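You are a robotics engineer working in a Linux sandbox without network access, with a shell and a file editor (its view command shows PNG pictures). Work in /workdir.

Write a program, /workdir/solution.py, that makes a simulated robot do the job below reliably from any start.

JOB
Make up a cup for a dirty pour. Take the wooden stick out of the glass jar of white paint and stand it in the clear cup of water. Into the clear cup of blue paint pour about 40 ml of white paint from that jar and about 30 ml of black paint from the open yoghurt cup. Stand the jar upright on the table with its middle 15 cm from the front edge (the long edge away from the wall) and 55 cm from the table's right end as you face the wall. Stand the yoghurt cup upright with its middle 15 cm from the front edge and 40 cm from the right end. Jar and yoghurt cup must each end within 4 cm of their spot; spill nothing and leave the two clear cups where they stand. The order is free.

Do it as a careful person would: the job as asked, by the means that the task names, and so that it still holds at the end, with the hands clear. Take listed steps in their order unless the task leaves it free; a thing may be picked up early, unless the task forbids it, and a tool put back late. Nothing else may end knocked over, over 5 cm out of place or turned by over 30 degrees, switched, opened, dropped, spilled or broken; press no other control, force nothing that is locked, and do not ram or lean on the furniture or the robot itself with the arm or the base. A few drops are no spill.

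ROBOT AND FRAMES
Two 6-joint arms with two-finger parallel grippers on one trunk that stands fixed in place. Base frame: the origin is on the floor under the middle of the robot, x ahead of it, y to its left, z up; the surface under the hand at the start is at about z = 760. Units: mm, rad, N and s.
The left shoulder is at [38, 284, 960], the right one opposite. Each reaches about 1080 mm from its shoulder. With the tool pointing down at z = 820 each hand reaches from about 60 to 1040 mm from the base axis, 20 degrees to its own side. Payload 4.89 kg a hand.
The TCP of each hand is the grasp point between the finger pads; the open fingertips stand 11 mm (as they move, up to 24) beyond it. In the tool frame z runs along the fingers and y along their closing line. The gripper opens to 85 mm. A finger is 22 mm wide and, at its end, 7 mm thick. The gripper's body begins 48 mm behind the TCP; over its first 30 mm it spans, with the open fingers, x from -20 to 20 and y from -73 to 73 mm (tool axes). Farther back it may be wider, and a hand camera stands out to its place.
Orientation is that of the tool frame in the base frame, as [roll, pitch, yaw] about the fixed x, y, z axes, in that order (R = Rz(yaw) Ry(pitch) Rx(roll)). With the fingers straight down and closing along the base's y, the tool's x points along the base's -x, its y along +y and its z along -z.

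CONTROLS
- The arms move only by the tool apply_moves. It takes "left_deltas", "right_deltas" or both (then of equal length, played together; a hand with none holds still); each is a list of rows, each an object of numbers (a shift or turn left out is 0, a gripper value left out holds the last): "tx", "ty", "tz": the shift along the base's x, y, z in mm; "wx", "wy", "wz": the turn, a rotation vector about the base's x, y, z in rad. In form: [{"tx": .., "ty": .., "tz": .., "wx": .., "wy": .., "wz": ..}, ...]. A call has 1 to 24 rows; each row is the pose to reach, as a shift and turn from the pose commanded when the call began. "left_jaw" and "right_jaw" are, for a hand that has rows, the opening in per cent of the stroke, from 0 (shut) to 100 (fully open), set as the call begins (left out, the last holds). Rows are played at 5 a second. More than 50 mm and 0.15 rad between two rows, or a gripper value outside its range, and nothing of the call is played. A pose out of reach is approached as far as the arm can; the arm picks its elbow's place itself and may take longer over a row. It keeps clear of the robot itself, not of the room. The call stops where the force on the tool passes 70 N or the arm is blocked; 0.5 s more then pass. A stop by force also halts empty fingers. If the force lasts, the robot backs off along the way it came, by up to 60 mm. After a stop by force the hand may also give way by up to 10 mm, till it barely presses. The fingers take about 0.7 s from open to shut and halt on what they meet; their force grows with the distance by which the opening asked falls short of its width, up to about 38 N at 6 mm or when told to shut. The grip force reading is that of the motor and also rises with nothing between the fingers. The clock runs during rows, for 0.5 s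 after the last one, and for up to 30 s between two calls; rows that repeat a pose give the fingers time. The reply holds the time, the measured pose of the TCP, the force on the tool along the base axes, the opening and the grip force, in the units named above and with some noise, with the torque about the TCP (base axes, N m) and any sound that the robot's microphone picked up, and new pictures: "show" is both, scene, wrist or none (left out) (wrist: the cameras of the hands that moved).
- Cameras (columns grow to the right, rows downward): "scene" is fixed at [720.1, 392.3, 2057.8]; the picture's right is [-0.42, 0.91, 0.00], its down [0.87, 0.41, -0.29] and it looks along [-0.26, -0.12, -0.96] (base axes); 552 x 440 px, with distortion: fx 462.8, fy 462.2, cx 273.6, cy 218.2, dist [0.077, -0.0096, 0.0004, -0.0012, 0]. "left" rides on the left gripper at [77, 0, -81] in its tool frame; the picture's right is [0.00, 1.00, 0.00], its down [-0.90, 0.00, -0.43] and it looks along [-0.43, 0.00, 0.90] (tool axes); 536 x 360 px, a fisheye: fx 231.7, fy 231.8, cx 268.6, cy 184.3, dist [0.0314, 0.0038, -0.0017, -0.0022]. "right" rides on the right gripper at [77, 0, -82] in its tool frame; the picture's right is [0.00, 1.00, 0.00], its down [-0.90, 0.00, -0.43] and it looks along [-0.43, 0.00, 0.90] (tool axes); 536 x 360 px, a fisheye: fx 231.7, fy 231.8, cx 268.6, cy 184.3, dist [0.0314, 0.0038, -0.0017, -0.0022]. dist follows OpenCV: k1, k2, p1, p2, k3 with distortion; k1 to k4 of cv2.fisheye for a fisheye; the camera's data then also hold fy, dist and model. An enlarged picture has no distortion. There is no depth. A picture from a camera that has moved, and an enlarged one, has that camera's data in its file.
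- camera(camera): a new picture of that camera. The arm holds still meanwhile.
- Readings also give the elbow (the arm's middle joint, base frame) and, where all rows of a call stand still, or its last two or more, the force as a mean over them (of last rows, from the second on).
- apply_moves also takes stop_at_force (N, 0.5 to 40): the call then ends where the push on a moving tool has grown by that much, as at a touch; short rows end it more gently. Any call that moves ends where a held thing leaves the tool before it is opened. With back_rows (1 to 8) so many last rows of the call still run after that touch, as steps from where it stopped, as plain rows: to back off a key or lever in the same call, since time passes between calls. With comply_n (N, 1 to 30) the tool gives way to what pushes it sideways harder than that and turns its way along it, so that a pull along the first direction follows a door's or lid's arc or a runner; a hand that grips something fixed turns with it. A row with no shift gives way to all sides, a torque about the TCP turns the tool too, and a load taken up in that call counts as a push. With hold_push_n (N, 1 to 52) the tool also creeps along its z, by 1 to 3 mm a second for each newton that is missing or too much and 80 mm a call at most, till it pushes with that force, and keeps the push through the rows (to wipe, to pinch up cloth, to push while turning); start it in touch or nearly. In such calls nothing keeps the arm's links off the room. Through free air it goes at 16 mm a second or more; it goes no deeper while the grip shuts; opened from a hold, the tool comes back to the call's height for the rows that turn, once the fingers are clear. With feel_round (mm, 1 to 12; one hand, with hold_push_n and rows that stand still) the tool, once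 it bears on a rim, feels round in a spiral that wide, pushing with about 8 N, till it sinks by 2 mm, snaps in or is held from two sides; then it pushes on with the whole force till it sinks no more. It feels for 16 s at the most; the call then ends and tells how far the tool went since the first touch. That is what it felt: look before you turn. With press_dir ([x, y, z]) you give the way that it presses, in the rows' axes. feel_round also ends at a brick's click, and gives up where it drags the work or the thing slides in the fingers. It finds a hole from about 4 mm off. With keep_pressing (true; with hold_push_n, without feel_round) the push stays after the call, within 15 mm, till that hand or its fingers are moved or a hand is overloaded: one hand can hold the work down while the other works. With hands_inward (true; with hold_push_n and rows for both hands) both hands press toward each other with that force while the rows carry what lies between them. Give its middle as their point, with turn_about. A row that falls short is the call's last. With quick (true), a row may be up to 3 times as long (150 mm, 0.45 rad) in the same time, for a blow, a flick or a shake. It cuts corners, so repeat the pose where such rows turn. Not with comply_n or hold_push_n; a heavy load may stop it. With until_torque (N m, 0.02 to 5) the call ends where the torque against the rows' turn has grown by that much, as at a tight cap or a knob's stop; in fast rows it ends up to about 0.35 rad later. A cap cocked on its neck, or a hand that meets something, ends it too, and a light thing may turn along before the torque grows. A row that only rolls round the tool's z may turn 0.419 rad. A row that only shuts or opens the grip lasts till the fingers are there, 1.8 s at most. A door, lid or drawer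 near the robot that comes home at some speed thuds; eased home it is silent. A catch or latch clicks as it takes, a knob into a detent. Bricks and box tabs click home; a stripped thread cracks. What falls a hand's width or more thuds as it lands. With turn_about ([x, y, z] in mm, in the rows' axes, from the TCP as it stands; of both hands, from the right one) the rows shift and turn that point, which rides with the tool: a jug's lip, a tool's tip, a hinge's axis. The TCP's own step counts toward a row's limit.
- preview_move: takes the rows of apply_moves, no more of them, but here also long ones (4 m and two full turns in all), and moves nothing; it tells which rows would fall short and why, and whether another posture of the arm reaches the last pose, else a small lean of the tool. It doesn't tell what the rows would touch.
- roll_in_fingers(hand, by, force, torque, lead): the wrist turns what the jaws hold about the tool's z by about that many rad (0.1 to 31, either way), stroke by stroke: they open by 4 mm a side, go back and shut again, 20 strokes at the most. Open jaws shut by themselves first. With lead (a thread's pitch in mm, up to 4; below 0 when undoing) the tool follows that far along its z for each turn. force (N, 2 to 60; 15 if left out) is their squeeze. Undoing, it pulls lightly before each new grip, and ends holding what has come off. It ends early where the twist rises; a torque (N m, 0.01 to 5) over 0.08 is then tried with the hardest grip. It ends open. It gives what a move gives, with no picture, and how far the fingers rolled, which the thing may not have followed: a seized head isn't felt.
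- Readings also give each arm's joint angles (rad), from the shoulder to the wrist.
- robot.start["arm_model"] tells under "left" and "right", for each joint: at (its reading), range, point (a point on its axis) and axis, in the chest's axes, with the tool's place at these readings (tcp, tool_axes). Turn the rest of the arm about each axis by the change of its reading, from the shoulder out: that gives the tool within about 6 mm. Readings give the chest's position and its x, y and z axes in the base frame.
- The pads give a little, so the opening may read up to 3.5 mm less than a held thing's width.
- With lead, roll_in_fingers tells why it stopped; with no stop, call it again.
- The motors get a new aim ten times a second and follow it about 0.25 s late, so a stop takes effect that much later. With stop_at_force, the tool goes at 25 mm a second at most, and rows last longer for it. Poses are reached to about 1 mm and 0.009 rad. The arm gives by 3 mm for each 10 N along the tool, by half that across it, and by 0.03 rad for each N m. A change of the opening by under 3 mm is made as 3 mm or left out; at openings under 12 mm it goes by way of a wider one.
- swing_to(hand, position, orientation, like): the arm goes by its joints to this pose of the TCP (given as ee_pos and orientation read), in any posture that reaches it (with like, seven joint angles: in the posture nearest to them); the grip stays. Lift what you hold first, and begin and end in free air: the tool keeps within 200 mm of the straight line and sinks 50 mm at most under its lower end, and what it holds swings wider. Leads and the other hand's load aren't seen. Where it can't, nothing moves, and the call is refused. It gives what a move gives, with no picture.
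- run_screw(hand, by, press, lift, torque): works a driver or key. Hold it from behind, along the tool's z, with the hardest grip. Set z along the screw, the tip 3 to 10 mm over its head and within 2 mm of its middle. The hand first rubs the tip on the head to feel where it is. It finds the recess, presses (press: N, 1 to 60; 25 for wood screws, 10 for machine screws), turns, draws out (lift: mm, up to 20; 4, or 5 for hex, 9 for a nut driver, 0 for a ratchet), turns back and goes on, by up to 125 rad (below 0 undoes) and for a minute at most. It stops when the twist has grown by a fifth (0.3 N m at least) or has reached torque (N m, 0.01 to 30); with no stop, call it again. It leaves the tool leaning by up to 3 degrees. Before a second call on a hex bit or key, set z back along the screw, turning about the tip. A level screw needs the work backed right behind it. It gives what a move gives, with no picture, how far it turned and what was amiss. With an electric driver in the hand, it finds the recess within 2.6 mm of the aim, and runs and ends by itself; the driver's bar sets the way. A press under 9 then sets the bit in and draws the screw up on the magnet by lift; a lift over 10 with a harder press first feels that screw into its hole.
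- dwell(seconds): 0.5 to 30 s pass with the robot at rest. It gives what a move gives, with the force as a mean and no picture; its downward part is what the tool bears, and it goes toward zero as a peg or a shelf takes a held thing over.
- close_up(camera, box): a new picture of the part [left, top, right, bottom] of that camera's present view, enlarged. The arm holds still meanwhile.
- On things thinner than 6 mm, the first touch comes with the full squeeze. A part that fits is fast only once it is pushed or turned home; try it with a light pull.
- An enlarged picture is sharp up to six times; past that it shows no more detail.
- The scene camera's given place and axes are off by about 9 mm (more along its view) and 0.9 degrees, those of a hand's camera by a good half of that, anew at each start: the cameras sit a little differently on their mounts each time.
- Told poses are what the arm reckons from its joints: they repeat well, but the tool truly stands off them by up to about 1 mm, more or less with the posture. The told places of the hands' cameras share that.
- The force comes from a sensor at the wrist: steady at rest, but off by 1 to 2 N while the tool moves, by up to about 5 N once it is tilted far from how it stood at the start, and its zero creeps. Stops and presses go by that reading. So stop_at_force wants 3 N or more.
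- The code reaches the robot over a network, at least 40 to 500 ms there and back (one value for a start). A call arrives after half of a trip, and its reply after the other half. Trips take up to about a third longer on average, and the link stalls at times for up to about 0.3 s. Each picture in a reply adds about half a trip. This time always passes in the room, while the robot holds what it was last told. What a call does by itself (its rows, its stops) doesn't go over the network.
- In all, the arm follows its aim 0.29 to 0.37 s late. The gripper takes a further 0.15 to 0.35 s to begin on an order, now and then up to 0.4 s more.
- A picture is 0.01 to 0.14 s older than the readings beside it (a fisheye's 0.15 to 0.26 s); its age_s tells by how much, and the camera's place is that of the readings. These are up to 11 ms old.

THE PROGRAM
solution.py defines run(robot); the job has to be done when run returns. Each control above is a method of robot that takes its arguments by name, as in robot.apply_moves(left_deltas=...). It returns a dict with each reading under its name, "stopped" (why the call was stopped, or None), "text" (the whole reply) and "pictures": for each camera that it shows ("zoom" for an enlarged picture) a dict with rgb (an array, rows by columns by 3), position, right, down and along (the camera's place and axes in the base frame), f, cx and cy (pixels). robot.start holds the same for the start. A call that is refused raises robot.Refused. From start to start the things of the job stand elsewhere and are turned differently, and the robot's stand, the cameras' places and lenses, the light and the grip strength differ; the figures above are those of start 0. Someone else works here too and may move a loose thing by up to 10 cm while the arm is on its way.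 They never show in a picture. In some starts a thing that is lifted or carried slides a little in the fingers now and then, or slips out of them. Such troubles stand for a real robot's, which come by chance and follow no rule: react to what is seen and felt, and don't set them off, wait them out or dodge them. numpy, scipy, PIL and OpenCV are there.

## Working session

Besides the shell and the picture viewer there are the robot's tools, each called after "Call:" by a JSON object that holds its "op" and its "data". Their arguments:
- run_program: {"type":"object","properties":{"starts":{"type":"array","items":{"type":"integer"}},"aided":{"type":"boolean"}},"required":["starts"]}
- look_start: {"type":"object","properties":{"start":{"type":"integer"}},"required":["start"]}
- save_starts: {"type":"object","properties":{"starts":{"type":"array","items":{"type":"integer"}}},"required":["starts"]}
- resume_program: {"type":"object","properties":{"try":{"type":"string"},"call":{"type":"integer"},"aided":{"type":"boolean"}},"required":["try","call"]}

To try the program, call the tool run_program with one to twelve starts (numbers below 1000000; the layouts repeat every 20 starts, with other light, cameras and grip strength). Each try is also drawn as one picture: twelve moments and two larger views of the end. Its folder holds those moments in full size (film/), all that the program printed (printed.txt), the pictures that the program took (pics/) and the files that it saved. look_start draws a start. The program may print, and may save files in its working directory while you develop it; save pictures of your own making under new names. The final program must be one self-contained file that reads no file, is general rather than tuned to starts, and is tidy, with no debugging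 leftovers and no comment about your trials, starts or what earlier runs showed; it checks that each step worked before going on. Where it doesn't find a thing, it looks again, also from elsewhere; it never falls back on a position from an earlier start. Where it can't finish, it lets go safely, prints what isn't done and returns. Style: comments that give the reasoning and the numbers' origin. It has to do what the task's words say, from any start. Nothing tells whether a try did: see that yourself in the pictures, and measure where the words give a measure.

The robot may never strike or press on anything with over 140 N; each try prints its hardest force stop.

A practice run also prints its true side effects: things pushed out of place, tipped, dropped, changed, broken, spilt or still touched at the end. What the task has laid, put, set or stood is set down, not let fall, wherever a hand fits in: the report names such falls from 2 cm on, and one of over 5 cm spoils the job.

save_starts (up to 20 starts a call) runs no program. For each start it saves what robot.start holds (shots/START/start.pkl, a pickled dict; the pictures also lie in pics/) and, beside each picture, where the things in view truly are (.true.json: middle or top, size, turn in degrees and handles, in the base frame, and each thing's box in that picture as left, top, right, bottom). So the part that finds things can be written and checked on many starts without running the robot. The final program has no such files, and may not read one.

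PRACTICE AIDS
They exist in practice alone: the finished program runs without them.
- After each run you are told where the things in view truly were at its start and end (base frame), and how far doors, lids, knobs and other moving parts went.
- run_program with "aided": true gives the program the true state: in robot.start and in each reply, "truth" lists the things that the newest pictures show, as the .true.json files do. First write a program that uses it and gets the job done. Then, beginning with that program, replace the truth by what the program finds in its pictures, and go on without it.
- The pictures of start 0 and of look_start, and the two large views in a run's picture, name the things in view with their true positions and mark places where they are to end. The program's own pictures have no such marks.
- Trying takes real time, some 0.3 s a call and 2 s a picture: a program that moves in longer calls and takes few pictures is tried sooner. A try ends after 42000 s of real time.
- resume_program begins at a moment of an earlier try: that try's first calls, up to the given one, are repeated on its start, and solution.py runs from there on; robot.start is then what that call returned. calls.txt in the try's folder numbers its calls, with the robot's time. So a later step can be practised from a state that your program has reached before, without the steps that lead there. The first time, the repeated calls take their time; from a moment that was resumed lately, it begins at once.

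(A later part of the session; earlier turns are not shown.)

View /workdir/view/m.png

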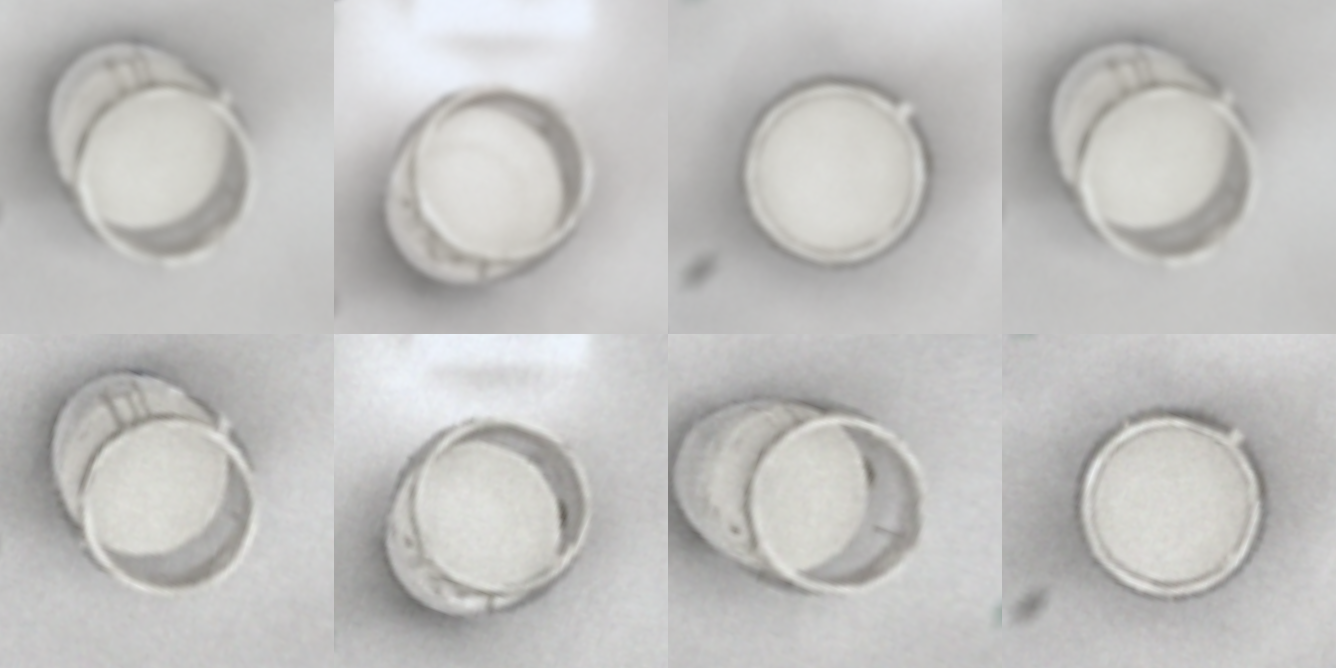

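```bash
cd /workdir && ls dev runs && cat dev/build.sh && wc -l dev/a_head.py dev/b_move.py && cat dev/a_head.py
```

```text
dev:
a_head.py
b_move.py
build.sh
cal.py
e1.py
e2.py
e3.py
e4.py
e5.py
e6.py
e7.py
fcal.py
h.py
h2.py
jar_set.pkl
kin.py
lev.py
lib.py
mont.py
pm.py
see.py
t1.py
t10.py
t2.py
t3.py
t4.py
t5.py
t6.py
t7.py
t8.py
t9.py
t_cal.py
t_f.py
t_l.py
t_l2.py
t_m.py

runs:
002_start1
003_start0
004_start0
004_start16
005_start0
006_start0
007_start0
008_start0
008_start11
008_start16
008_start4
009_start1
009_start11
009_start16
009_start19
009_start2
009_start3
009_start5
009_start8
010_start10
010_start6
010_start7
010_start9
#!/bin/bash
cd /workdir/dev
if [ "$1" = final ]; then cat a_head.py b_move.py | grep -v '#DBG$' > ../solution.py; else cat a_head.py b_move.py > ../solution.py; fi
python3 -m py_compile ../solution.py && wc ../solution.py
  399 dev/a_head.py
  548 dev/b_move.py
  947 total
"""Make up a cup for a dirty pour.

The right hand does the work: it stands the stick in the water, then takes the jar and the yoghurt
cup in turn, pours from each and stands it on its spot. The left hand only lends its camera: it
watches the level in the blue cup from the side, and the rise of that level gives the millilitres.

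Lengths are in mm and angles in degrees. A heading counts from the base's x toward its y, a pitch
from level downward. The sizes of the things were measured in enlarged pictures.
"""
import cv2
import numpy as np
from scipy import ndimage
from scipy.optimize import least_squares
from scipy.spatial.transform import Rotation

UP = np.array([0.0, 0.0, 1.0])
TABLE = 760.0
SHOULDER, REACH = np.array([38.0, -284.0, 960.0]), 1120.0  # of the right arm, with 40 to spare
STROKE = 85.0
CAMERA_AT = np.array([77.0, 0.0, -81.5])  # a hand's camera in the tool frame
CAMERA_LEAN = 25.6                        # it looks this much past the fingers' direction
STICK_LENGTH = 140.0
CUP_HEIGHT, CUP_RIM = 81.0, 37.5          # both clear cups; outer radius at the rim
CUP_FOOT, CUP_FLARE = 24.3, 0.133         # their inner radius at the table, and its gain per mm
OVERHEAD = 130.0                          # clears all that stands about; the stick is tallest, 124


class Trouble(Exception):
    """A step could not be done."""


class Slipped(Trouble):
    """What the hand held has left it."""


# ------------------------------------------------------------------------------------ geometry

def direction(heading, rise=0.0):
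    """Unit vectors from headings and elevations (scalars or arrays)."""
    h, e = np.radians(heading), np.radians(rise)
    parts = np.broadcast_arrays(np.cos(h) * np.cos(e), np.sin(h) * np.cos(e), np.sin(e))
    return np.stack(parts, -1)


def above(place, height):
    """The point that lies this high over a place on the table."""
    return np.array([place[0], place[1], TABLE + height])


def frame(x, z):
    return np.column_stack([x, np.cross(z, x), z])


def tool(heading, pitch):
    """Fingers along heading and pitch, closing level; the camera is on top for a pitch under 90."""
    return frame(direction(heading, 90 - pitch), direction(heading, -pitch))


def camera_pose(target, distance, heading, pitch):
    """The tool pose that has the camera look at target from this distance."""
    axes = tool(heading, pitch)
    along = direction(heading, -pitch - CAMERA_LEAN)
    return target - distance * along - axes @ CAMERA_AT, axes


def apart(a, b):
    return float(np.linalg.norm(np.subtract(a[:2], b[:2])))


def lattice(*ranges):
    """All combinations of the ranges' values, one to a row."""
    return np.stack(np.meshgrid(*ranges, indexing="ij"), -1).reshape(-1, len(ranges)).astype(float)


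def climb(score, guesses, spread):
    """Maximise score by scattering, ever more narrowly, round the best guesses."""
    rng = np.random.default_rng(0)
    for shrink in (1, 1, 0.7, 0.5, 0.35, 0.25, 0.15):
        best = guesses[np.argsort(-score(guesses))[:50]]
        scatter = rng.normal(size=(1500, len(spread))) * shrink * np.array(spread)
        guesses = np.vstack([best, np.repeat(best, 30, axis=0) + scatter])
    scores = score(guesses)
    return guesses[np.argsort(-scores)[:25]].mean(0), scores.max()


# ------------------------------------------------------------------------------------ pictures

class View:
    """A picture and its camera, corrected by the mount's error (3 shifts, 3 turns; camera axes)."""

    def __init__(self, picture, mount_error):
        self.picture = picture
        told = np.column_stack([picture["right"], picture["down"], picture["along"]])
        self.position = picture["position"] + told @ mount_error[:3]
        self.axes = told @ Rotation.from_rotvec(mount_error[3:]).as_matrix()

    def colours(self):
        """The picture scaled so that the white table, most of its brighter part, is (1, 1, 1)."""
        rgb = self.picture["rgb"].astype(np.float32)
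        brightness = rgb.sum(2)
        low, high = np.percentile(brightness, (60, 90))
        return rgb / np.median(rgb[(brightness >= low) & (brightness <= high)], axis=0)

    def bearings(self, points):
        """The angle (rad) of points from the optical axis, and their direction in the picture."""
        local = (points - self.position) @ self.axes
        off = np.linalg.norm(local[..., :2], axis=-1, keepdims=True) + 1e-9
        return np.arctan2(off, local[..., 2:]), local[..., :2] / off

    def pixels(self, points):
        p = self.picture
        angle, way = self.bearings(points)
        if p.get("model") == "fisheye":
            radius = angle * np.polyval([*p["dist"][::-1], 1], angle ** 2)
        else:
            radius = np.tan(angle)
        return way * radius * [p["f"], p.get("fy", p["f"])] + [p["cx"], p["cy"]]

    def sample(self, image, points):
        """The values of a one-channel image where these points of the room appear."""
        uv = self.pixels(points)
        return ndimage.map_coordinates(image, [uv[..., 1], uv[..., 0]], order=1)

    def sees(self, points):
        """Which points lie in the picture, within the lens's circle and clear of the open hand."""
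        angle, way = self.bearings(points)
        right, down = np.moveaxis(angle * way, -1, 0)
        uv = self.pixels(points)
        inside = ((uv > 1) & (uv < np.array(self.picture["rgb"].shape[1::-1]) - 2)).all(-1)
        hand = (down > 0.55) | ((down > 0.12) & (np.abs(right) > 0.29))
        return inside & (angle[..., 0] < 1.08) & ~hand


def mount_error(picture, position, axes, opening):
    """How the camera sits off its told place, from the outline of the open fingers.

    The black fingers are rigid with the camera, so their edges against the table are a target of
    known shape. This takes the error on the table from some 7 mm down to 1 or 2.
    """
    tip, half_width, thickness, gap = 10.6, 10.6, 7.0, opening / 2
    edges = ([((half_width - 1.2, gap + y, tip), (0, 1, 0)) for y in np.linspace(2, 5, 4)]
             + [((x, gap, tip), (1, 0, 0)) for x in np.linspace(-6, 7, 8)]
             + [((-half_width, gap, tip - z), (0, 0, 1)) for z in np.linspace(6, 32, 12)]
             + [((half_width, gap + thickness, tip - z), (0, 0, 1)) for z in (4, 5.5, 7)])
    edges = np.array([(point, along, (0, gap + 3, -5)) for point, along in edges])
    edges = np.vstack([edges, edges * [1, -1, 1]]) @ axes.T
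    points, along, cores = position + edges[:, 0], edges[:, 1], position + edges[:, 2]
    grey = picture["rgb"].astype(np.float32).mean(2)

    def brightness(uv):
        return ndimage.map_coordinates(grey, [uv[..., 1], uv[..., 0]], order=1)

    def outline(error):
        view = View(picture, error)
        uv = view.pixels(points)
        normal = (view.pixels(points + along) - uv)[:, ::-1] * [1, -1]
        normal /= np.linalg.norm(normal, axis=1, keepdims=True)
        outward = np.sign(((uv - view.pixels(cores)) * normal).sum(1, keepdims=True))
        return uv, normal * outward

    # First slide the whole outline over the picture, at several distances of the camera.
    shifts = lattice(range(-20, 21), range(-20, 21))[:, None]
    matches = []
    for depth in range(-9, 10, 2):
        uv, normal = outline(np.array([0, 0, depth, 0, 0, 0]))
        outer, inner = brightness(uv + shifts + 1.5 * normal), brightness(uv + shifts - 1.5 * normal)
        contrast = np.clip((outer - inner) / (outer + inner + 20), -0.3, 0.3).mean(1)
        matches.append((contrast.max(), uv + shifts[contrast.argmax()], normal))
    _, uv, normal = max(matches, key=lambda match: match[0])

    # Then find each edge to a fraction of a pixel and fit, held by the mount's stated scatter.
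    error, scatter = np.zeros(6), np.array([3, 3, 3, 0.005, 0.005, 0.005])
    across = np.arange(-3, 3.01, 0.25)
    for _ in range(3):
        profile = brightness(uv[:, None] + across[:, None] * normal[:, None])
        rise = profile[:, 4:] - profile[:, :-4]
        rise = np.clip(rise - 0.4 * rise.max(1, keepdims=True), 0, None)
        seen = uv + normal * ((rise @ across[2:-2]) / (rise.sum(1) + 1e-6))[:, None]
        clear = profile[:, -4] - profile[:, 3] > 40

        def misfit(trial):
            gaps = ((View(picture, trial).pixels(points) - seen) * normal).sum(1)
            return np.r_[gaps[clear], trial / scatter]

        error = least_squares(misfit, error, loss="soft_l1", f_scale=0.5, x_scale=scatter).x
        uv, normal = outline(error)
    return error, clear.mean()


def table_corner(view):
    """The table's front right corner and the heading toward the wall, or None.

    Both edges are straight steps from the floor to the white top, strongest in the blue channel.
    """
    shade = np.log(view.colours()[..., 2] + 0.05)
    foot = above(view.position, 0)

    def edge(headings, offsets, stretch):
        heading, offset, run = np.meshgrid(headings, offsets, stretch, indexing="ij")
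        inward = direction(heading)
        line = foot + offset[..., None] * inward + run[..., None] * direction(heading + 90)
        seen = view.sees(line - 5 * inward) & view.sees(line + 5 * inward)
        top, floor = view.sample(shade, line + 5 * inward), view.sample(shade, line - 5 * inward)
        step = np.clip((top - floor) / 0.5, -1, 1) * (top > -0.5) * seen
        score = step.sum(2) / np.maximum(seen.sum(2), len(stretch) / 2)
        score = ndimage.uniform_filter1d(score, 5, axis=1)
        i, j = np.unravel_index(score.argmax(), score.shape)
        return headings[i], offsets[j], score[i, j]

    turn, front, sure = edge(np.arange(-20, 20.1, 0.5), np.arange(-300, 200, 2.0),
                             np.arange(-100, 400, 10.0))
    _, end, sure_too = edge([turn + 90], np.arange(-500, 100, 2.0), -front - np.arange(10, 250, 10.0))
    print('corner', sure, sure_too)  #DBG
    if min(sure, sure_too) < 0.4:
        return None
    return foot + front * direction(turn) + end * direction(turn + 90), turn


class Plan:
    """A picture laid out on a level plane, where a round thing of that height is a true circle."""

    def __init__(self, view, middle, reach, step):
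        self.step, self.border = step, int(40 / step)  # the border holds the widest ring
        self.size = 2 * int(reach / step) + 1
        span = step * (np.arange(self.size + 2 * self.border) - self.size // 2 - self.border)
        points = middle + lattice(span, span, [0]).reshape(len(span), len(span), 3)
        uv = view.pixels(points).astype(np.float32)
        rgb = cv2.remap(view.colours(), uv[..., 0], uv[..., 1], cv2.INTER_LINEAR)
        rgb[~view.sees(points)] = np.nan
        self.red, self.green, self.blue = np.moveaxis(rgb, -1, 0)
        self.shade = np.log(rgb.mean(2) + 0.05)
        self.places = points[self.border:-self.border, self.border:-self.border]

    def ring(self, image, radius, count=32):
        """For every place, the image's values at count points of a circle round it."""
        shifts = self.border + direction(np.arange(count) * 360 / count) * radius / self.step
        flags = cv2.INTER_LINEAR | cv2.WARP_INVERSE_MAP
        return np.array([cv2.warpAffine(image, np.float32([[1, 0, y], [0, 1, x]]),
                                        (self.size, self.size), flags=flags) for x, y, _ in shifts])


def agreement(evidence):
    """The mean round a ring, each point counting 1 at most and a hidden one nothing."""
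    return np.nan_to_num(np.clip(evidence, -1, 1)).mean(0)


def jar_score(plan):
    """The rim, 24 to 27 in radius, is some 5 % brighter than both its sides, with white within."""
    rim, inner, outer = (plan.ring(plan.shade, radius) for radius in (25.5, 22.5, 28.5))
    white = np.log(np.minimum(plan.red, plan.blue) + 0.05)
    filled = np.clip(1 + agreement(plan.ring(white, 12, 8) / 0.3 + 1), 0, 1)
    return agreement((rim - np.maximum(inner, outer)) / 0.05) * filled


def yoghurt_score(plan):
    """A black opening, 26.5 in radius, in a flange that is six times as bright."""
    step = plan.ring(plan.shade, 29) - plan.ring(plan.shade, 24.5)
    return agreement(step / 1.8) * np.clip(agreement(-plan.ring(plan.shade, 15, 8)), 0, 1)


def blue_score(plan):
    """A disc of strong blue, 28 to 31 in radius by its level; its middle may be white by then."""
    blueness = (plan.blue - plan.red) / (plan.blue + plan.red + 0.1)
    step = (plan.ring(blueness, 26) - plan.ring(blueness, 33.5)) / 0.5
    return agreement(np.minimum(step, np.clip(plan.ring(plan.shade, 38) + 0.9, 0, None) / 0.4))


def water_score(plan):
    """A disc, 30 in radius, that is a fifth darker than the table and faintly blue-green."""
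    tint = ((plan.green + plan.blue) / 2 - plan.red) / (plan.green + plan.red + 0.1)
    tint = np.clip(tint, 0, None) * (tint < 0.1) * (plan.green > 0.35)
    tinted = (plan.ring(tint, 28) - plan.ring(tint, 32.5)) / 0.04
    darker = (plan.ring(plan.shade, 32.5) - plan.ring(plan.shade, 28)) / 0.2
    filled = np.clip(agreement(plan.ring(tint, 15, 8) / 0.02), 0, 1)
    return agreement(np.minimum(tinted, darker)) * filled


class Thing:
    """A round thing on the table. It is known by a circle at some height, which score rates."""

    def __init__(self, name, score, circle_height, least_score, radius, height):
        self.name, self.score, self.circle_height = name, score, circle_height
        self.least_score, self.radius, self.height = least_score, radius, height
        self.place = None

    def locate(self, views, near, reach):
        """The likeliest place within reach of near and its mean score over the views."""
        for half, step in ((reach, 1.5), (4, 0.4)):
            plans = [Plan(view, above(near, self.circle_height), half, step) for view in views]
            score = np.mean([self.score(plan) for plan in plans], axis=0)
            score *= np.linalg.norm(plans[0].places - SHOULDER, axis=-1) < REACH
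            near = plans[0].places[np.unravel_index(score.argmax(), score.shape)]
        weight = np.clip(score - 0.9 * score.max(), 1e-9, None)
        return np.tensordot(weight, plans[0].places, 2)[:2] / weight.sum(), score.max()


def fit_outline(view, outline, band, guesses, spread):
    """The guess whose outline (points, outward directions) lies best on edges, and its score."""
    shade = np.log(cv2.GaussianBlur(view.colours(), (0, 0), 1.0).mean(2) + 0.1)

    def score(guess):
        points, out = outline(guess)
        change = view.sample(shade, points + band * out) - view.sample(shade, points - band * out)
        return np.sqrt(np.minimum(np.abs(change), 0.6)).mean(1)  # weak edges count too

    return climb(score, guesses, spread)


def flange_heading(view, middle):
    """The heading, 0 to 90, that a flat of the yoghurt cup's flange faces.

    The flange is a rounded square, 64 across the flats and 79 across the corners. Only the corners
    are fitted, since the flats run close by the far stronger edge of the opening.
    """
    angle = lattice(range(0, 360, 90), range(18, 73, 6)).sum(1)
    radius = 32 / np.linalg.norm(direction(angle), ord=5, axis=1, keepdims=True)

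    def outline(guess):
        out = direction(guess[:, :1] + angle)
        return middle + guess[:, None, 1:] @ np.eye(2, 3) + radius * out, out

    guesses = lattice(range(0, 90, 2), range(-2, 3), range(-2, 3))
    return fit_outline(view, outline, 1.2, guesses, (1, 0.3, 0.3))[0][0] % 90


def fit_mouth(view, middle, axes, radius):
    """How far a mouth between the fingers is off middle, along the vessel's axes, and the score."""
    out = direction(np.arange(0, 360, 10)) @ axes.T

    def outline(shift):
        return (middle + shift @ axes.T)[:, None] + radius * out, out

    guesses = lattice(range(-12, 13), range(-12, 13), range(-20, 7, 2))
    return fit_outline(view, outline, 0.7, guesses, (0.6, 0.6, 1.5))


def fit_stick(views, rim_middle, rim_radius):
    """The top end and the upward direction of a stick that leans in a vessel, or None.

    Its bare end is a brown bar, 8 wide, that stands some 47 out. Two views give its depth; a true
    match scores about 1, the tray's brown blotches or a red string 0.6 at most.
    """
    def woodiness(view):
        red, green, blue = np.moveaxis(cv2.GaussianBlur(view.colours(), (0, 0), 1.0) + 0.03, -1, 0)
        warm, not_red = np.log(red / blue) / 0.2, (0.75 - np.log(red / green)) / 0.2
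        return np.clip([warm, not_red, (0.95 - blue) / 0.25], 0, 1).prod(0)

    maps = [woodiness(view) for view in views]

    def ends(guess):
        """A guess is where the stick passes the rim (x, y), its heading, rise and free length."""
        along = direction(guess[..., 2], guess[..., 3])
        return rim_middle + guess[..., :2] @ np.eye(2, 3) + guess[..., 4:] * along, along

    def score(guess):
        top, along = ends(guess)
        spine = top[:, None] - np.arange(2, 40, 5)[:, None] * along[:, None]
        total = 0
        for view, wood in zip(views, maps):
            side = np.cross(along, top - view.position)[:, None]
            side /= np.linalg.norm(side, axis=-1, keepdims=True)
            bands = [view.sample(wood, spine + k * side) for k in (-6, -2.5, 0, 2.5, 6)]
            bar = np.minimum(bands[1], bands[3]) + bands[2] - bands[0] - bands[4]
            end = view.sample(wood, top - 1.5 * along) - view.sample(wood, top + 1.5 * along)
            total = total + bar.mean(1) / 2 + 0.3 * end
        return total / len(views)

    rest, skew, rise, length = lattice(range(0, 360, 5), range(-20, 21, 10), range(48, 80, 5),
                                       range(36, 62, 5)).T
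    guesses = np.column_stack([(rim_radius - 2) * direction(rest)[:, :2], rest + skew, rise, length])
    best, sure = climb(score, guesses, (1.5, 1.5, 4, 3, 3))
    print('stick', best.round(1), round(sure, 2))  #DBG
    return ends(best) if sure > 0.65 else None


def cup_volume(level):
    """Millilitres in a clear cup, a cut cone, that is filled to this height over the table."""
    return np.pi * ((CUP_FOOT + CUP_FLARE * level) ** 3 - CUP_FOOT ** 3) / (3000 * CUP_FLARE)


def paint_level(view, place, lowest, highest):
    """The level in the blue cup, seen from the side, or None.

    Where the paint meets the cup's far wall, the red channel steps up to the table's white. The
    median over a quarter of the round is deaf to the falling stream and to patches on the paint.
    """
    sight = place - view.position[:2]
    way = direction(np.degrees(np.arctan2(sight[1], sight[0])) + np.linspace(-45, 45, 31))
    levels = np.arange(lowest - 1, highest + 1, 0.1)
    wall = (above(place, 0) + way[:, None] * (CUP_FOOT + CUP_FLARE * levels)[:, None]
            + levels[:, None] * UP)
    red = view.sample(np.log(view.colours()[..., 0] + 0.05), wall)
    kernel = np.r_[-np.ones(10), 0, np.ones(10)] / 10
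    step = ndimage.correlate1d(red, kernel, axis=1)[:, 10:-10]
    common = np.median(step, axis=0)
    if common.max() < 0.3:
        return None
    near = np.abs(np.arange(len(common)) - common.argmax()) <= 20
    return float(np.median(levels[10:-10][near][step[:, near].argmax(1)]))
```

```bash
cd /workdir && cat dev/b_move.py
```

```text
# --------------------------------------------------------------------------------------- hands

class Hand:
    """One arm with its gripper and camera, moved to poses (position, axes) of the base frame."""

    def __init__(self, robot, side):
        self.robot, self.side = robot, side
        self.reading = dict(robot.start)
        self.mount_error = np.zeros(6)
        self.held_width = None  # while it holds a thing: the opening under which that is gone

    def pose(self):
        angles = self.reading[self.side + "_orientation"]
        return (np.array(self.reading[self.side + "_ee_pos"], float),
                Rotation.from_euler("xyz", angles).as_matrix())

    def opening(self):
        return self.reading[self.side + "_opening"]

    def call(self, control, **arguments):
        reply = getattr(self.robot, control)(**arguments)
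        self.reading.update(reply)
        if reply.get("stopped"): print('STOP', self.reading["t"], self.pose()[0], reply["stopped"][:90])  #DBG
        gone = "left the tool" in (reply.get("stopped") or "")
        if self.held_width is not None and (gone or self.opening() < self.held_width):
            self.held_width = None
            raise Slipped("it slipped out of the fingers")
        return reply

    def rows(self, poses, start):
        """Poses as the shifts and turns from start that the controls take."""
        rows = [np.r_[position - start[0], Rotation.from_matrix(axes @ start[1].T).as_rotvec()]
                for position, axes in poses]
        names = ("tx", "ty", "tz", "wx", "wy", "wz")
        return {self.side + "_deltas": [dict(zip(names, map(float, row))) for row in rows]}

    def follow(self, poses, start=None, opening=None, touch=None):
        """Play the poses, a row each. With touch (N) it stops at that force and says if it did."""
        options = {} if touch is None else {"stop_at_force": touch}
        if opening is not None:
            options[self.side + "_jaw"] = 100 * opening / STROKE
        start = start or self.pose()
        for first in range(0, len(poses), 24):
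            part = poses[first:first + 24]
            stopped = self.call("apply_moves", **self.rows(part, start), **options)["stopped"]
            if stopped and touch is None:
                raise Trouble(f"the {self.side} arm was stopped: {stopped}")
            if stopped:
                return True
            start = part[-1]
        return False

    def move(self, position, axes=None, step=45, turn=0.14, **options):
        """Go straight to a pose, by step mm and turn rad a row at most, and settle for a row."""
        here, now = self.pose()
        spin = Rotation.from_matrix((now if axes is None else axes) @ now.T).as_rotvec()
        count = int(max(np.linalg.norm(position - here) / step, np.linalg.norm(spin) / turn)) + 1
        poses = [(here + share * (position - here), Rotation.from_rotvec(share * spin).as_matrix() @ now)
                 for share in np.r_[np.arange(1, count + 1) / count, 1]]
        return self.follow(poses, **options)

    def rise(self, height, **options):
        """Go straight up, if the TCP is less than this high over the table."""
        here = self.pose()[0]
        if here[2] < TABLE + height - 5:
            self.move(above(here, height), **options)

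    def reaches(self, poses):
        """Whether the arm can go through these poses from where it is."""
        reply = self.robot.preview_move(**self.rows(poses, self.pose()))
        print('PREVIEW', [k for k in reply if not k.startswith(('left', 'right', 'chest'))], reply["text"][:300])  #DBG
        return True

    def set_fingers(self, opening):
        """Seven still rows outlast the gripper's delay (0.75 s at most) and its stroke (0.7 s)."""
        self.follow([self.pose()] * 7, opening=opening)

    def grip(self, opening, least, most):
        """Squeeze toward opening; True if the fingers halt on something of the right width."""
        self.set_fingers(opening)
        print('grip', self.opening(), self.reading[self.side + "_grip_force"])  #DBG
        if least <= self.opening() <= most:
            self.held_width = least
        return self.held_width is not None

    def let_go(self, opening=STROKE):
        self.held_width = None
        self.set_fingers(opening)

    def back_off(self, distance):
        """Draw back along the fingers."""
        here, axes = self.pose()
        self.move(here - distance * axes[:, 2], step=15)

    def look(self, box=None):
        """A new view from the hand's camera; with box, an enlarged one of that part."""
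        if box is None:
            picture = self.call("camera", camera=self.side)["pictures"][self.side]
        else:
            picture = self.call("close_up", camera=self.side, box=box)["pictures"]["zoom"]
        return View(picture, self.mount_error)

    def look_down(self, place, height, heading=70):
        """A view from straight over a place. The heading keeps the wrist's last joint in range."""
        self.move(*camera_pose(above(place, 0), height, heading, 90 - CAMERA_LEAN))
        return self.look()


def clearance(position, axes, things):
    """The least gap between the open gripper and things, taken as upright cylinders."""
    fingers = lattice((-11, 11), (-50, 50), (11, -10, -30))
    links = lattice((-20, 20), np.linspace(-73, 73, 9), (-48, -78))
    wrist = lattice((-45, 0), (-45, 0, 45), (-90, -120))
    points = position + np.vstack([fingers, links, wrist]) @ axes.T
    gaps = [np.maximum(np.linalg.norm(points[:, :2] - thing.place, axis=1) - thing.radius,
                       points[:, 2] - TABLE - thing.height).min()
            for thing in things if thing.place is not None]
    return min(gaps, default=np.inf)


# ----------------------------------------------------------------------------------------- job

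class Vessel(Thing):
    """A thing to pour from, with the way that it is gripped and poured."""

    def __init__(self, *thing, amount, spot, mouth, outline, lead, ml_per_degree, grip, widths, square):
        super().__init__(*thing)
        self.amount, self.spot = amount, spot      # ml; (from the front edge, from the right end)
        self.mouth = mouth                         # radius of the mouth's sharpest edge
        self.outline = outline                     # (depth under the mouth, radius), from the lip
        self.lead = lead                           # how far past the cup's middle the lip belongs
        self.ml_per_degree = ml_per_degree         # what more tilt gives once the paint runs
        self.grip_height, self.grip_depth = grip   # the TCP: so far past the axis at that height
        self.widths = widths                       # opening to ask; least and most when held
        self.square = square                       # whether it is held by the flats of a flange
        self.poured = 0.0
        self.pitch = self.in_hand = None           # once gripped: the tool's pitch; the mouth's middle

    def grip_pose(self, place, heading, pitch):
        axes = tool(heading, pitch)
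        return above(place, self.grip_height) + self.grip_depth * axes[:, 2], axes

    def upright_pose(self, place, lift, heading):
        """The tool pose that holds it upright with its foot this high over a place."""
        axes = tool(heading, self.pitch)
        return above(place, lift + self.height) - axes @ self.in_hand, axes

    def pouring_pose(self, cup, heading, tilt):
        """The tool pose that holds it tilted with its lip over the cup, as low as the rim allows."""
        forward, axis, spout = (direction(heading, rise) for rise in (0, 90 - tilt, -tilt))
        lip = self.outline[0, 1] * spout
        underside = self.outline[:, 1:] * spout - self.outline[:, :1] * axis - lip
        over_cup = underside @ forward + self.lead > -CUP_RIM - 5
        gap = 11 + 15 * max(0, 1 - tilt / 30)  # 11 covers a slide of 5 degrees in the fingers
        mouth = above(cup, CUP_HEIGHT + gap - underside[over_cup, 2].min()) + self.lead * forward - lip
        axes = tool(heading, self.pitch + tilt)
        return mouth - axes @ self.in_hand, axes


class Job:
    PARK = np.array([380.0, 560.0, 1120.0])  # the left hand, out of the right one's way
    # Stands for the survey, from the table's corner; the first four cover the middle of its reach.
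    STANDS = ((290, 270), (520, 330), (480, 560), (210, 670),
              (230, 480), (250, 80), (520, 110), (640, 500), (420, 760), (200, 820))
    # Pairs of close views, from a thing's place. They keep it off the fingers, give the stick
    # its depth, and the second pair sees round the ceiling lamps' glare on a liquid.
    CLOSE_VIEWS = (((-65, -40), (35, -40)), ((-30, -90), (-10, 10)))
    READY_TILT, MOST_TILT = 30, 110          # neither vessel runs at 30 unless three quarters full

    def __init__(self, robot):
        self.hand, self.watcher = Hand(robot, "right"), Hand(robot, "left")
        self.corner = self.table_heading = None
        self.blue = Thing("cup of blue paint", blue_score, 33, 0.35, CUP_RIM, CUP_HEIGHT)
        self.water = Thing("cup of water", water_score, 45, 0.25, CUP_RIM, CUP_HEIGHT)
        # The white paint clings to the jar's neck and falls 13 behind the lip, hence the lead.
        self.jar = Vessel(
            "jar", jar_score, 84, 0.25, 32.5, 84, amount=40, spot=(150, 550), mouth=27,
            outline=np.array([(0, 24)] + [(d, 28 if d < 17 else 32.5) for d in range(85)]),
            lead=7, ml_per_degree=3.7, grip=(47, -8), widths=(50, 60, 68), square=False)
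        # The yoghurt cup is thin and gives: 58 asks for a squeeze of only 10 to 17 N. It is taken
        # deep in the fingers, so that its flange may slide by 25 and still be held.
        self.yoghurt = Vessel(
            "yoghurt cup", yoghurt_score, 56, 0.5, 39, 56, amount=30, spot=(150, 400), mouth=26.8,
            outline=np.array([(d, 33 if d < 3 else 28) for d in range(57)]),
            lead=2, ml_per_degree=2.0, grip=(54, 5), widths=(58, 59.3, 67), square=True)
        self.things = (self.blue, self.water, self.jar, self.yoghurt)

    def on_table(self, from_front, from_right):
        turn = self.table_heading
        return (self.corner + from_front * direction(turn) + from_right * direction(turn + 90))[:2]

    # -------------------------------------------------------------------------------- looking

    def get_ready(self):
        """Calibrate both hand cameras over the table's front strip and find its corner."""
        for hand, side in ((self.watcher, 1), (self.hand, -1)):
            for x, y in ((420, 330), (480, 260), (380, 400), (520, 420)):
                picture = hand.look_down((x, side * y), 400, heading=180).picture
                hand.mount_error, edges_seen = mount_error(picture, *hand.pose(), hand.opening())
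                print('mount', hand.mount_error[:3], edges_seen)  #DBG
                table = hand is self.watcher or table_corner(View(picture, hand.mount_error))
                if edges_seen > 0.6 and table:
                    break
            else:
                raise Trouble("the table's edges or the fingers could not be made out")
        self.corner, self.table_heading = table
        self.watcher.move(self.PARK, tool(180, 90))
        print('corner', table)  #DBG

    def survey(self, things):
        """Note the likeliest place of each thing, from more stands while one is missing."""
        best = dict.fromkeys(things, 0.0)
        for count, stand in enumerate(self.STANDS, 1):
            view = self.hand.look_down(self.on_table(*stand), 370)
            for thing in things:
                place, score = thing.locate([view], view.position, 300)
                if score > max(best[thing], thing.least_score):
                    thing.place, best[thing] = place, score
            if count >= 4 and all(best[thing] > thing.least_score + 0.1 for thing in things):
                break
        print('survey', [(t.name, t.place, round(float(s), 2)) for t, s in best.items()])  #DBG

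    def look_closely(self, thing, offsets):
        """Two close views of a thing, renewing its place; None if it isn't within 130 of it."""
        for _ in range(3):
            views = [self.hand.look_down(thing.place + offset, 290) for offset in offsets]
            place, score = thing.locate(views, thing.place, 130)
            print('close', thing.name, place, round(score, 2))  #DBG
            if score < thing.least_score:
                return None
            shift, thing.place = apart(place, thing.place), place
            if shift < 25:
                return views
        return None

    def find(self, thing):
        """Close views of a thing where it stands now, searching the table anew if need be."""
        self.hand.rise(180)
        for searched in (False, True):
            if searched:
                thing.place = None
                self.survey([thing])
            for offsets in self.CLOSE_VIEWS if thing.place is not None else ():
                views = self.look_closely(thing, offsets)
                if views:
                    return views
        raise Trouble(f"the {thing.name} was not found")

    def still_there(self, thing):
        """Whether a new view shows the thing at its place: someone may have moved it."""
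        place, score = thing.locate([self.hand.look()], thing.place, 130)
        print('still', thing.name, place - thing.place, round(score, 2))  #DBG
        return score > 0.8 * thing.least_score and apart(place, thing.place) < 6

    def find_from_here(self, thing, offsets):
        """Renew a cup's place with the hand full, shifting it level while the cup doesn't show."""
        here = self.hand.pose()[0]
        for x, y in offsets:
            if x or y:
                self.hand.move(here + (x, y, 0), step=20)
            place, score = thing.locate([self.hand.look()], thing.place, 130)
            print('here', thing.name, place - thing.place, round(score, 2))  #DBG
            if score > thing.least_score:
                shift, thing.place = apart(place, thing.place), place
                return shift
        raise Trouble(f"the {thing.name} was not found")

    # ---------------------------------------------------------------------------------- stick

    def find_stick(self, vessel, rim_radius):
        """The top end and direction of the stick if it stands in this vessel, else None."""
        stick = fit_stick(self.find(vessel), above(vessel.place, vessel.height), rim_radius)
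        if stick is None:
            views = self.look_closely(vessel, self.CLOSE_VIEWS[1])
            stick = views and fit_stick(views, above(vessel.place, vessel.height), rim_radius)
        return stick

    def draw_stick(self, top, along):
        """Pinch the stick's end by its faces and pull it out along itself. True if it came."""
        lean = np.degrees(np.arctan2(along[1], along[0]))
        axes = frame(direction((lean + 60) % 180 + 30), -along)  # across the lean, in the wrist's range
        self.hand.move(top + 70 * along, axes, opening=34)
        if not self.still_there(self.jar):
            return False
        self.hand.move(top, step=15)
        if not self.hand.grip(0, 0.7, 9):
            self.hand.let_go(34)
            self.hand.back_off(70)
            return False
        self.hand.move(top + 110 * along, step=10)  # 94 of it were inside
        return True

    def dip_stick(self):
        """Lower the stick upright to the water cup's floor, lean it to the rim and let it go."""
        across = self.hand.pose()[1][:, 0] * (1, 1, 0)
        across /= np.linalg.norm(across)
        upright, high = frame(across, -UP), STICK_LENGTH + 110
        for _ in range(4):
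            self.hand.move(above(self.water.place, high), upright, step=25, turn=0.12)
            if self.find_from_here(self.water, ((0, 0), (50, 0), (0, -60), (-50, 0), (0, 60))) < 5:
                break
        self.hand.move(above(self.water.place, high), step=25)
        self.hand.move(above(self.water.place, STICK_LENGTH + 18), step=15)
        self.hand.move(above(self.water.place, STICK_LENGTH - 15), step=2, touch=3)
        length = self.hand.pose()[0][2] - TABLE - 3  # the cup's floor is 3 thick
        print('stick length', length)  #DBG
        self.hand.move(above(self.water.place, length + 8), step=8)
        # It comes to rest at 55 degrees; at 65 it is still clear of the rim and has little way left.
        lean = np.cross(UP, across)
        along = lean * np.cos(np.radians(65)) + UP * np.sin(np.radians(65))
        foot = above(self.water.place, 5) - 14 * lean
        self.hand.move(foot + length * along, frame(across, -along), step=8, turn=0.06)
        self.hand.let_go(30)
        self.hand.back_off(70)

    def stand_stick(self):
        for _ in range(5):
            self.find(self.water)
            stick = self.find_stick(self.jar, 24)
            if stick is None:
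                raise Trouble("the stick was not found in the jar")
            try:
                drawn = self.draw_stick(*stick)
                if drawn:
                    self.dip_stick()
            except Slipped:
                drawn = True  # it may have dropped into the water
            self.hand.let_go()
            if drawn and self.find_stick(self.water, CUP_RIM - 2.5):
                return
        raise Trouble("the stick would not stay in the fingers")

    # -------------------------------------------------------------------------------- vessels

    def best_approach(self, vessel, place, choices):
        """The first (heading, pitch) that the arm reaches with 8 of room, else the roomiest."""
        others = [thing for thing in self.things if thing is not vessel]

        def room(choice):
            return min(8, clearance(*vessel.grip_pose(place, *choice), others))

        for choice in sorted(choices, key=room, reverse=True):
            position, axes = vessel.grip_pose(place, *choice)
            if self.hand.reaches([(position - 100 * axes[:, 2], axes), (position, axes)]):
                print('approach', choice, clearance(position, axes, others))  #DBG
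                return choice
        raise Trouble(f"the {vessel.name} or its spot is out of reach")

    def take(self, vessel):
        """Grip a vessel from behind and lift it. False if it wasn't where it had been seen.

        The fingers slant down by 50 degrees: the wrist then stays over all that stands about, the
        camera looks into the mouth, and tilting the hand further forward pours.
        """
        views = self.find(vessel)
        headings = (50, 65, 35, 80, 95, 110)
        if vessel.square:
            flats = [flange_heading(view, above(vessel.place, vessel.height)) for view in views]
            flat = np.degrees(np.angle(np.exp(4j * np.radians(flats)).sum())) / 4
            flat = (flat - 25) % 90 + 25
            print('flats', flats, flat)  #DBG
            headings = flat + np.array([-2, 5, -10, 15, -20, 25, -30])  # a skew cup turns in the grip
        choices = [(heading, pitch) for heading in headings for pitch in (49, 42)]
        heading, vessel.pitch = self.best_approach(vessel, vessel.place, choices)
        position, axes = vessel.grip_pose(vessel.place, heading, vessel.pitch)
        before = position - 100 * axes[:, 2]
        self.hand.move(before + 70 * UP, axes, opening=STROKE)
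        self.hand.move(before)
        if not self.still_there(vessel):
            return False
        self.hand.move(position, axes, step=15)
        mouth = above(vessel.place, vessel.height)
        shift, sure = fit_mouth(self.hand.look(), mouth, np.eye(3), vessel.mouth)
        print('at', shift, round(sure, 2))  #DBG
        if sure < 0.42 or np.linalg.norm(shift[:2]) > 7 or not self.hand.grip(*vessel.widths):
            self.hand.let_go()
            self.hand.back_off(100)
            return False
        vessel.in_hand = axes.T @ (mouth - position)
        self.hand.move(position + OVERHEAD * UP - 15 * direction(heading), step=10)
        return True

    def check_hold(self, vessel, heading):
        """Measure where the mouth is in the hand, since the vessel may have slid."""
        view = self.hand.look()
        position, axes = self.hand.pose()
        tilted = axes @ tool(heading, vessel.pitch).T
        shift, sure = fit_mouth(view, position + axes @ vessel.in_hand, tilted, vessel.mouth)
        print('hold', shift, round(sure, 2), self.hand.opening())  #DBG
        if sure > 0.42:
            vessel.in_hand = vessel.in_hand + axes.T @ tilted @ shift

    def carry(self, vessel, place, heading):
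        self.hand.move(*vessel.upright_pose(place, OVERHEAD, heading), step=20, turn=0.06)

    def tip(self, vessel, heading, old, new, rate):
        """Change the tilt over the blue cup, by rate degrees a row at most."""
        count = int(abs(new - old) / rate) + 1
        poses = [vessel.pouring_pose(self.blue.place, heading, tilt)
                 for tilt in np.linspace(old, new, count + 1)]
        self.hand.follow(poses[1:], start=poses[0])

    def bring_over_cup(self, vessel, heading):
        """Hold the vessel ready over the blue cup, which is looked for again on the way there."""
        back, side = -direction(heading)[:2], direction(heading + 90)[:2]
        for _ in range(4):
            self.carry(vessel, self.blue.place + 110 * back, heading)
            self.check_hold(vessel, heading)
            self.find_from_here(self.blue, (0 * back, 70 * back, 70 * side, -70 * side))
            self.carry(vessel, self.blue.place + 20 * back, heading)
            self.hand.move(*vessel.pouring_pose(self.blue.place, heading, 0), step=10)
            self.tip(vessel, heading, 0, self.READY_TILT, 3)
            self.check_hold(vessel, heading)
            place, score = self.blue.locate([self.hand.look()], self.blue.place, 130)
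            print('ready', place - self.blue.place, round(score, 2))  #DBG
            if score > 0.8 * self.blue.least_score and apart(place, self.blue.place) < 8:
                self.blue.place = place
                self.hand.move(*vessel.pouring_pose(place, heading, self.READY_TILT), step=5)
                return
            self.straighten(vessel, heading)
        raise Trouble("the cup of blue paint would not stay in view")

    def straighten(self, vessel, heading):
        """From the ready tilt, come up and stand the vessel upright in the hand."""
        self.carry(vessel, self.hand.pose()[0], heading)

    def post_watcher(self):
        """Aim the left camera at the blue cup from the side; returns the box to enlarge.

        From 370 away and 26 degrees up it sees under the vessel, and the hand is over the stick.
        """
        target = above(self.blue.place, 45)
        position, axes = camera_pose(target, 370, 122, 180 - 26 - CAMERA_LEAN)
        self.watcher.move(position + 130 * UP, axes)
        self.watcher.move(position, axes)
        column, row = self.watcher.look().pixels(target)
        return [int(column) - 45, int(row) - 45, int(column) + 45, int(row) + 45]  # sixfold

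    def park_watcher(self):
        self.watcher.rise(300)
        self.watcher.move(self.PARK, tool(180, 90))

    def read_level(self, box, lowest, highest):
        for _ in range(2):
            level = paint_level(self.watcher.look(box), self.blue.place, lowest, highest)
            if level is not None:
                return level
        raise Trouble("the level in the blue cup could not be read")

    def meter(self, vessel, heading, box):
        """Tilt on in small steps, reading the level after each, until the amount is in the cup."""
        level = np.median([self.read_level(box, 12, 75) for _ in range(3)])
        empty = cup_volume(level) - vessel.poured
        print('level', level)  #DBG

        def update():
            nonlocal level
            level = self.read_level(box, level - 2, level + 9)
            vessel.poured = cup_volume(level) - empty
            self.blue.circle_height = level
            return self.watcher.reading["t"], vessel.poured

        tilt = self.READY_TILT
        for _ in range(3):
            then, had = update()
            flow = 0.0
            try:
                while tilt < self.MOST_TILT:
                    missing = vessel.amount - vessel.poured
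                    if missing < 1.5 + 1.2 * flow:
                        break
                    step = np.clip(0.6 * (missing - 2.5 * flow) / vessel.ml_per_degree, 0, 1.5)
                    self.tip(vessel, heading, tilt, tilt + step, 3)
                    tilt += step
                    now, has = update()
                    flow, then, had = max(0.0, (has - had) / (now - then)), now, has
                    print(f'  t {now:.1f} tilt {tilt:.1f} level {level:.2f} ml {has:.1f} flow {flow:.1f}')  #DBG
            finally:
                if self.hand.held_width is not None:
                    self.tip(vessel, heading, tilt, self.READY_TILT, 7)
            for k in range(2): self.hand.call("dwell", seconds=1.5); print('  after', update())  #DBG
            self.hand.call("dwell", seconds=2)
            update()
            print('  settled', level, vessel.poured)  #DBG
            if vessel.poured > 0.85 * vessel.amount or tilt >= self.MOST_TILT:
                return
            self.tip(vessel, heading, self.READY_TILT, tilt - 2, 4)
            tilt -= 2

    def pour(self, vessel):
        heading = 65
        self.bring_over_cup(vessel, heading)
        try:
            self.meter(vessel, heading, self.post_watcher())
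        finally:
            self.park_watcher()
            if self.hand.held_width is not None:
                self.straighten(vessel, heading)

    def set_down(self, vessel, place):
        """Lower the vessel until it bears on the table, and only then let go."""
        choices = [(heading, vessel.pitch) for heading in (70, 55, 85, 40, 100, 115)]
        heading, _ = self.best_approach(vessel, place, choices)
        self.carry(vessel, place, heading)
        self.check_hold(vessel, heading)
        self.hand.move(*vessel.upright_pose(place, 15, heading), step=15)
        touched = self.hand.move(*vessel.upright_pose(place, -15, heading), step=2, touch=4)
        print('touch', touched, self.hand.pose()[0] - vessel.upright_pose(place, 0, heading)[0])  #DBG
        self.hand.let_go()
        vessel.place = place
        self.hand.back_off(100)

    def use(self, vessel):
        """Pour from a vessel and stand it on its spot, taking it anew if it slips or is moved."""
        spot = self.on_table(*vessel.spot)
        for _ in range(5):
            try:
                if not self.take(vessel):
                    continue
                try:
                    if vessel.poured < 0.85 * vessel.amount:
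                        self.pour(vessel)
                finally:
                    if self.hand.held_width is not None:
                        self.set_down(vessel, spot)
            except Slipped:
                vessel.place = self.hand.pose()[0][:2]
                self.hand.let_go()
                self.hand.back_off(100)
                continue
            self.find(vessel)
            print(f"{vessel.name}: {vessel.poured:.0f} ml poured, {apart(vessel.place, spot):.0f} mm off its spot")
            if apart(vessel.place, spot) < 25:
                return
        raise Trouble(f"the {vessel.name} could not be held")


def run(robot):
    np.set_printoptions(precision=1, suppress=True, linewidth=160)  #DBG
    job = Job(robot)
    job.get_ready()
    job.survey(job.things)
    job.stand_stick()
    job.use(job.jar)
    job.use(job.yoghurt)
    job.hand.rise(250)
```

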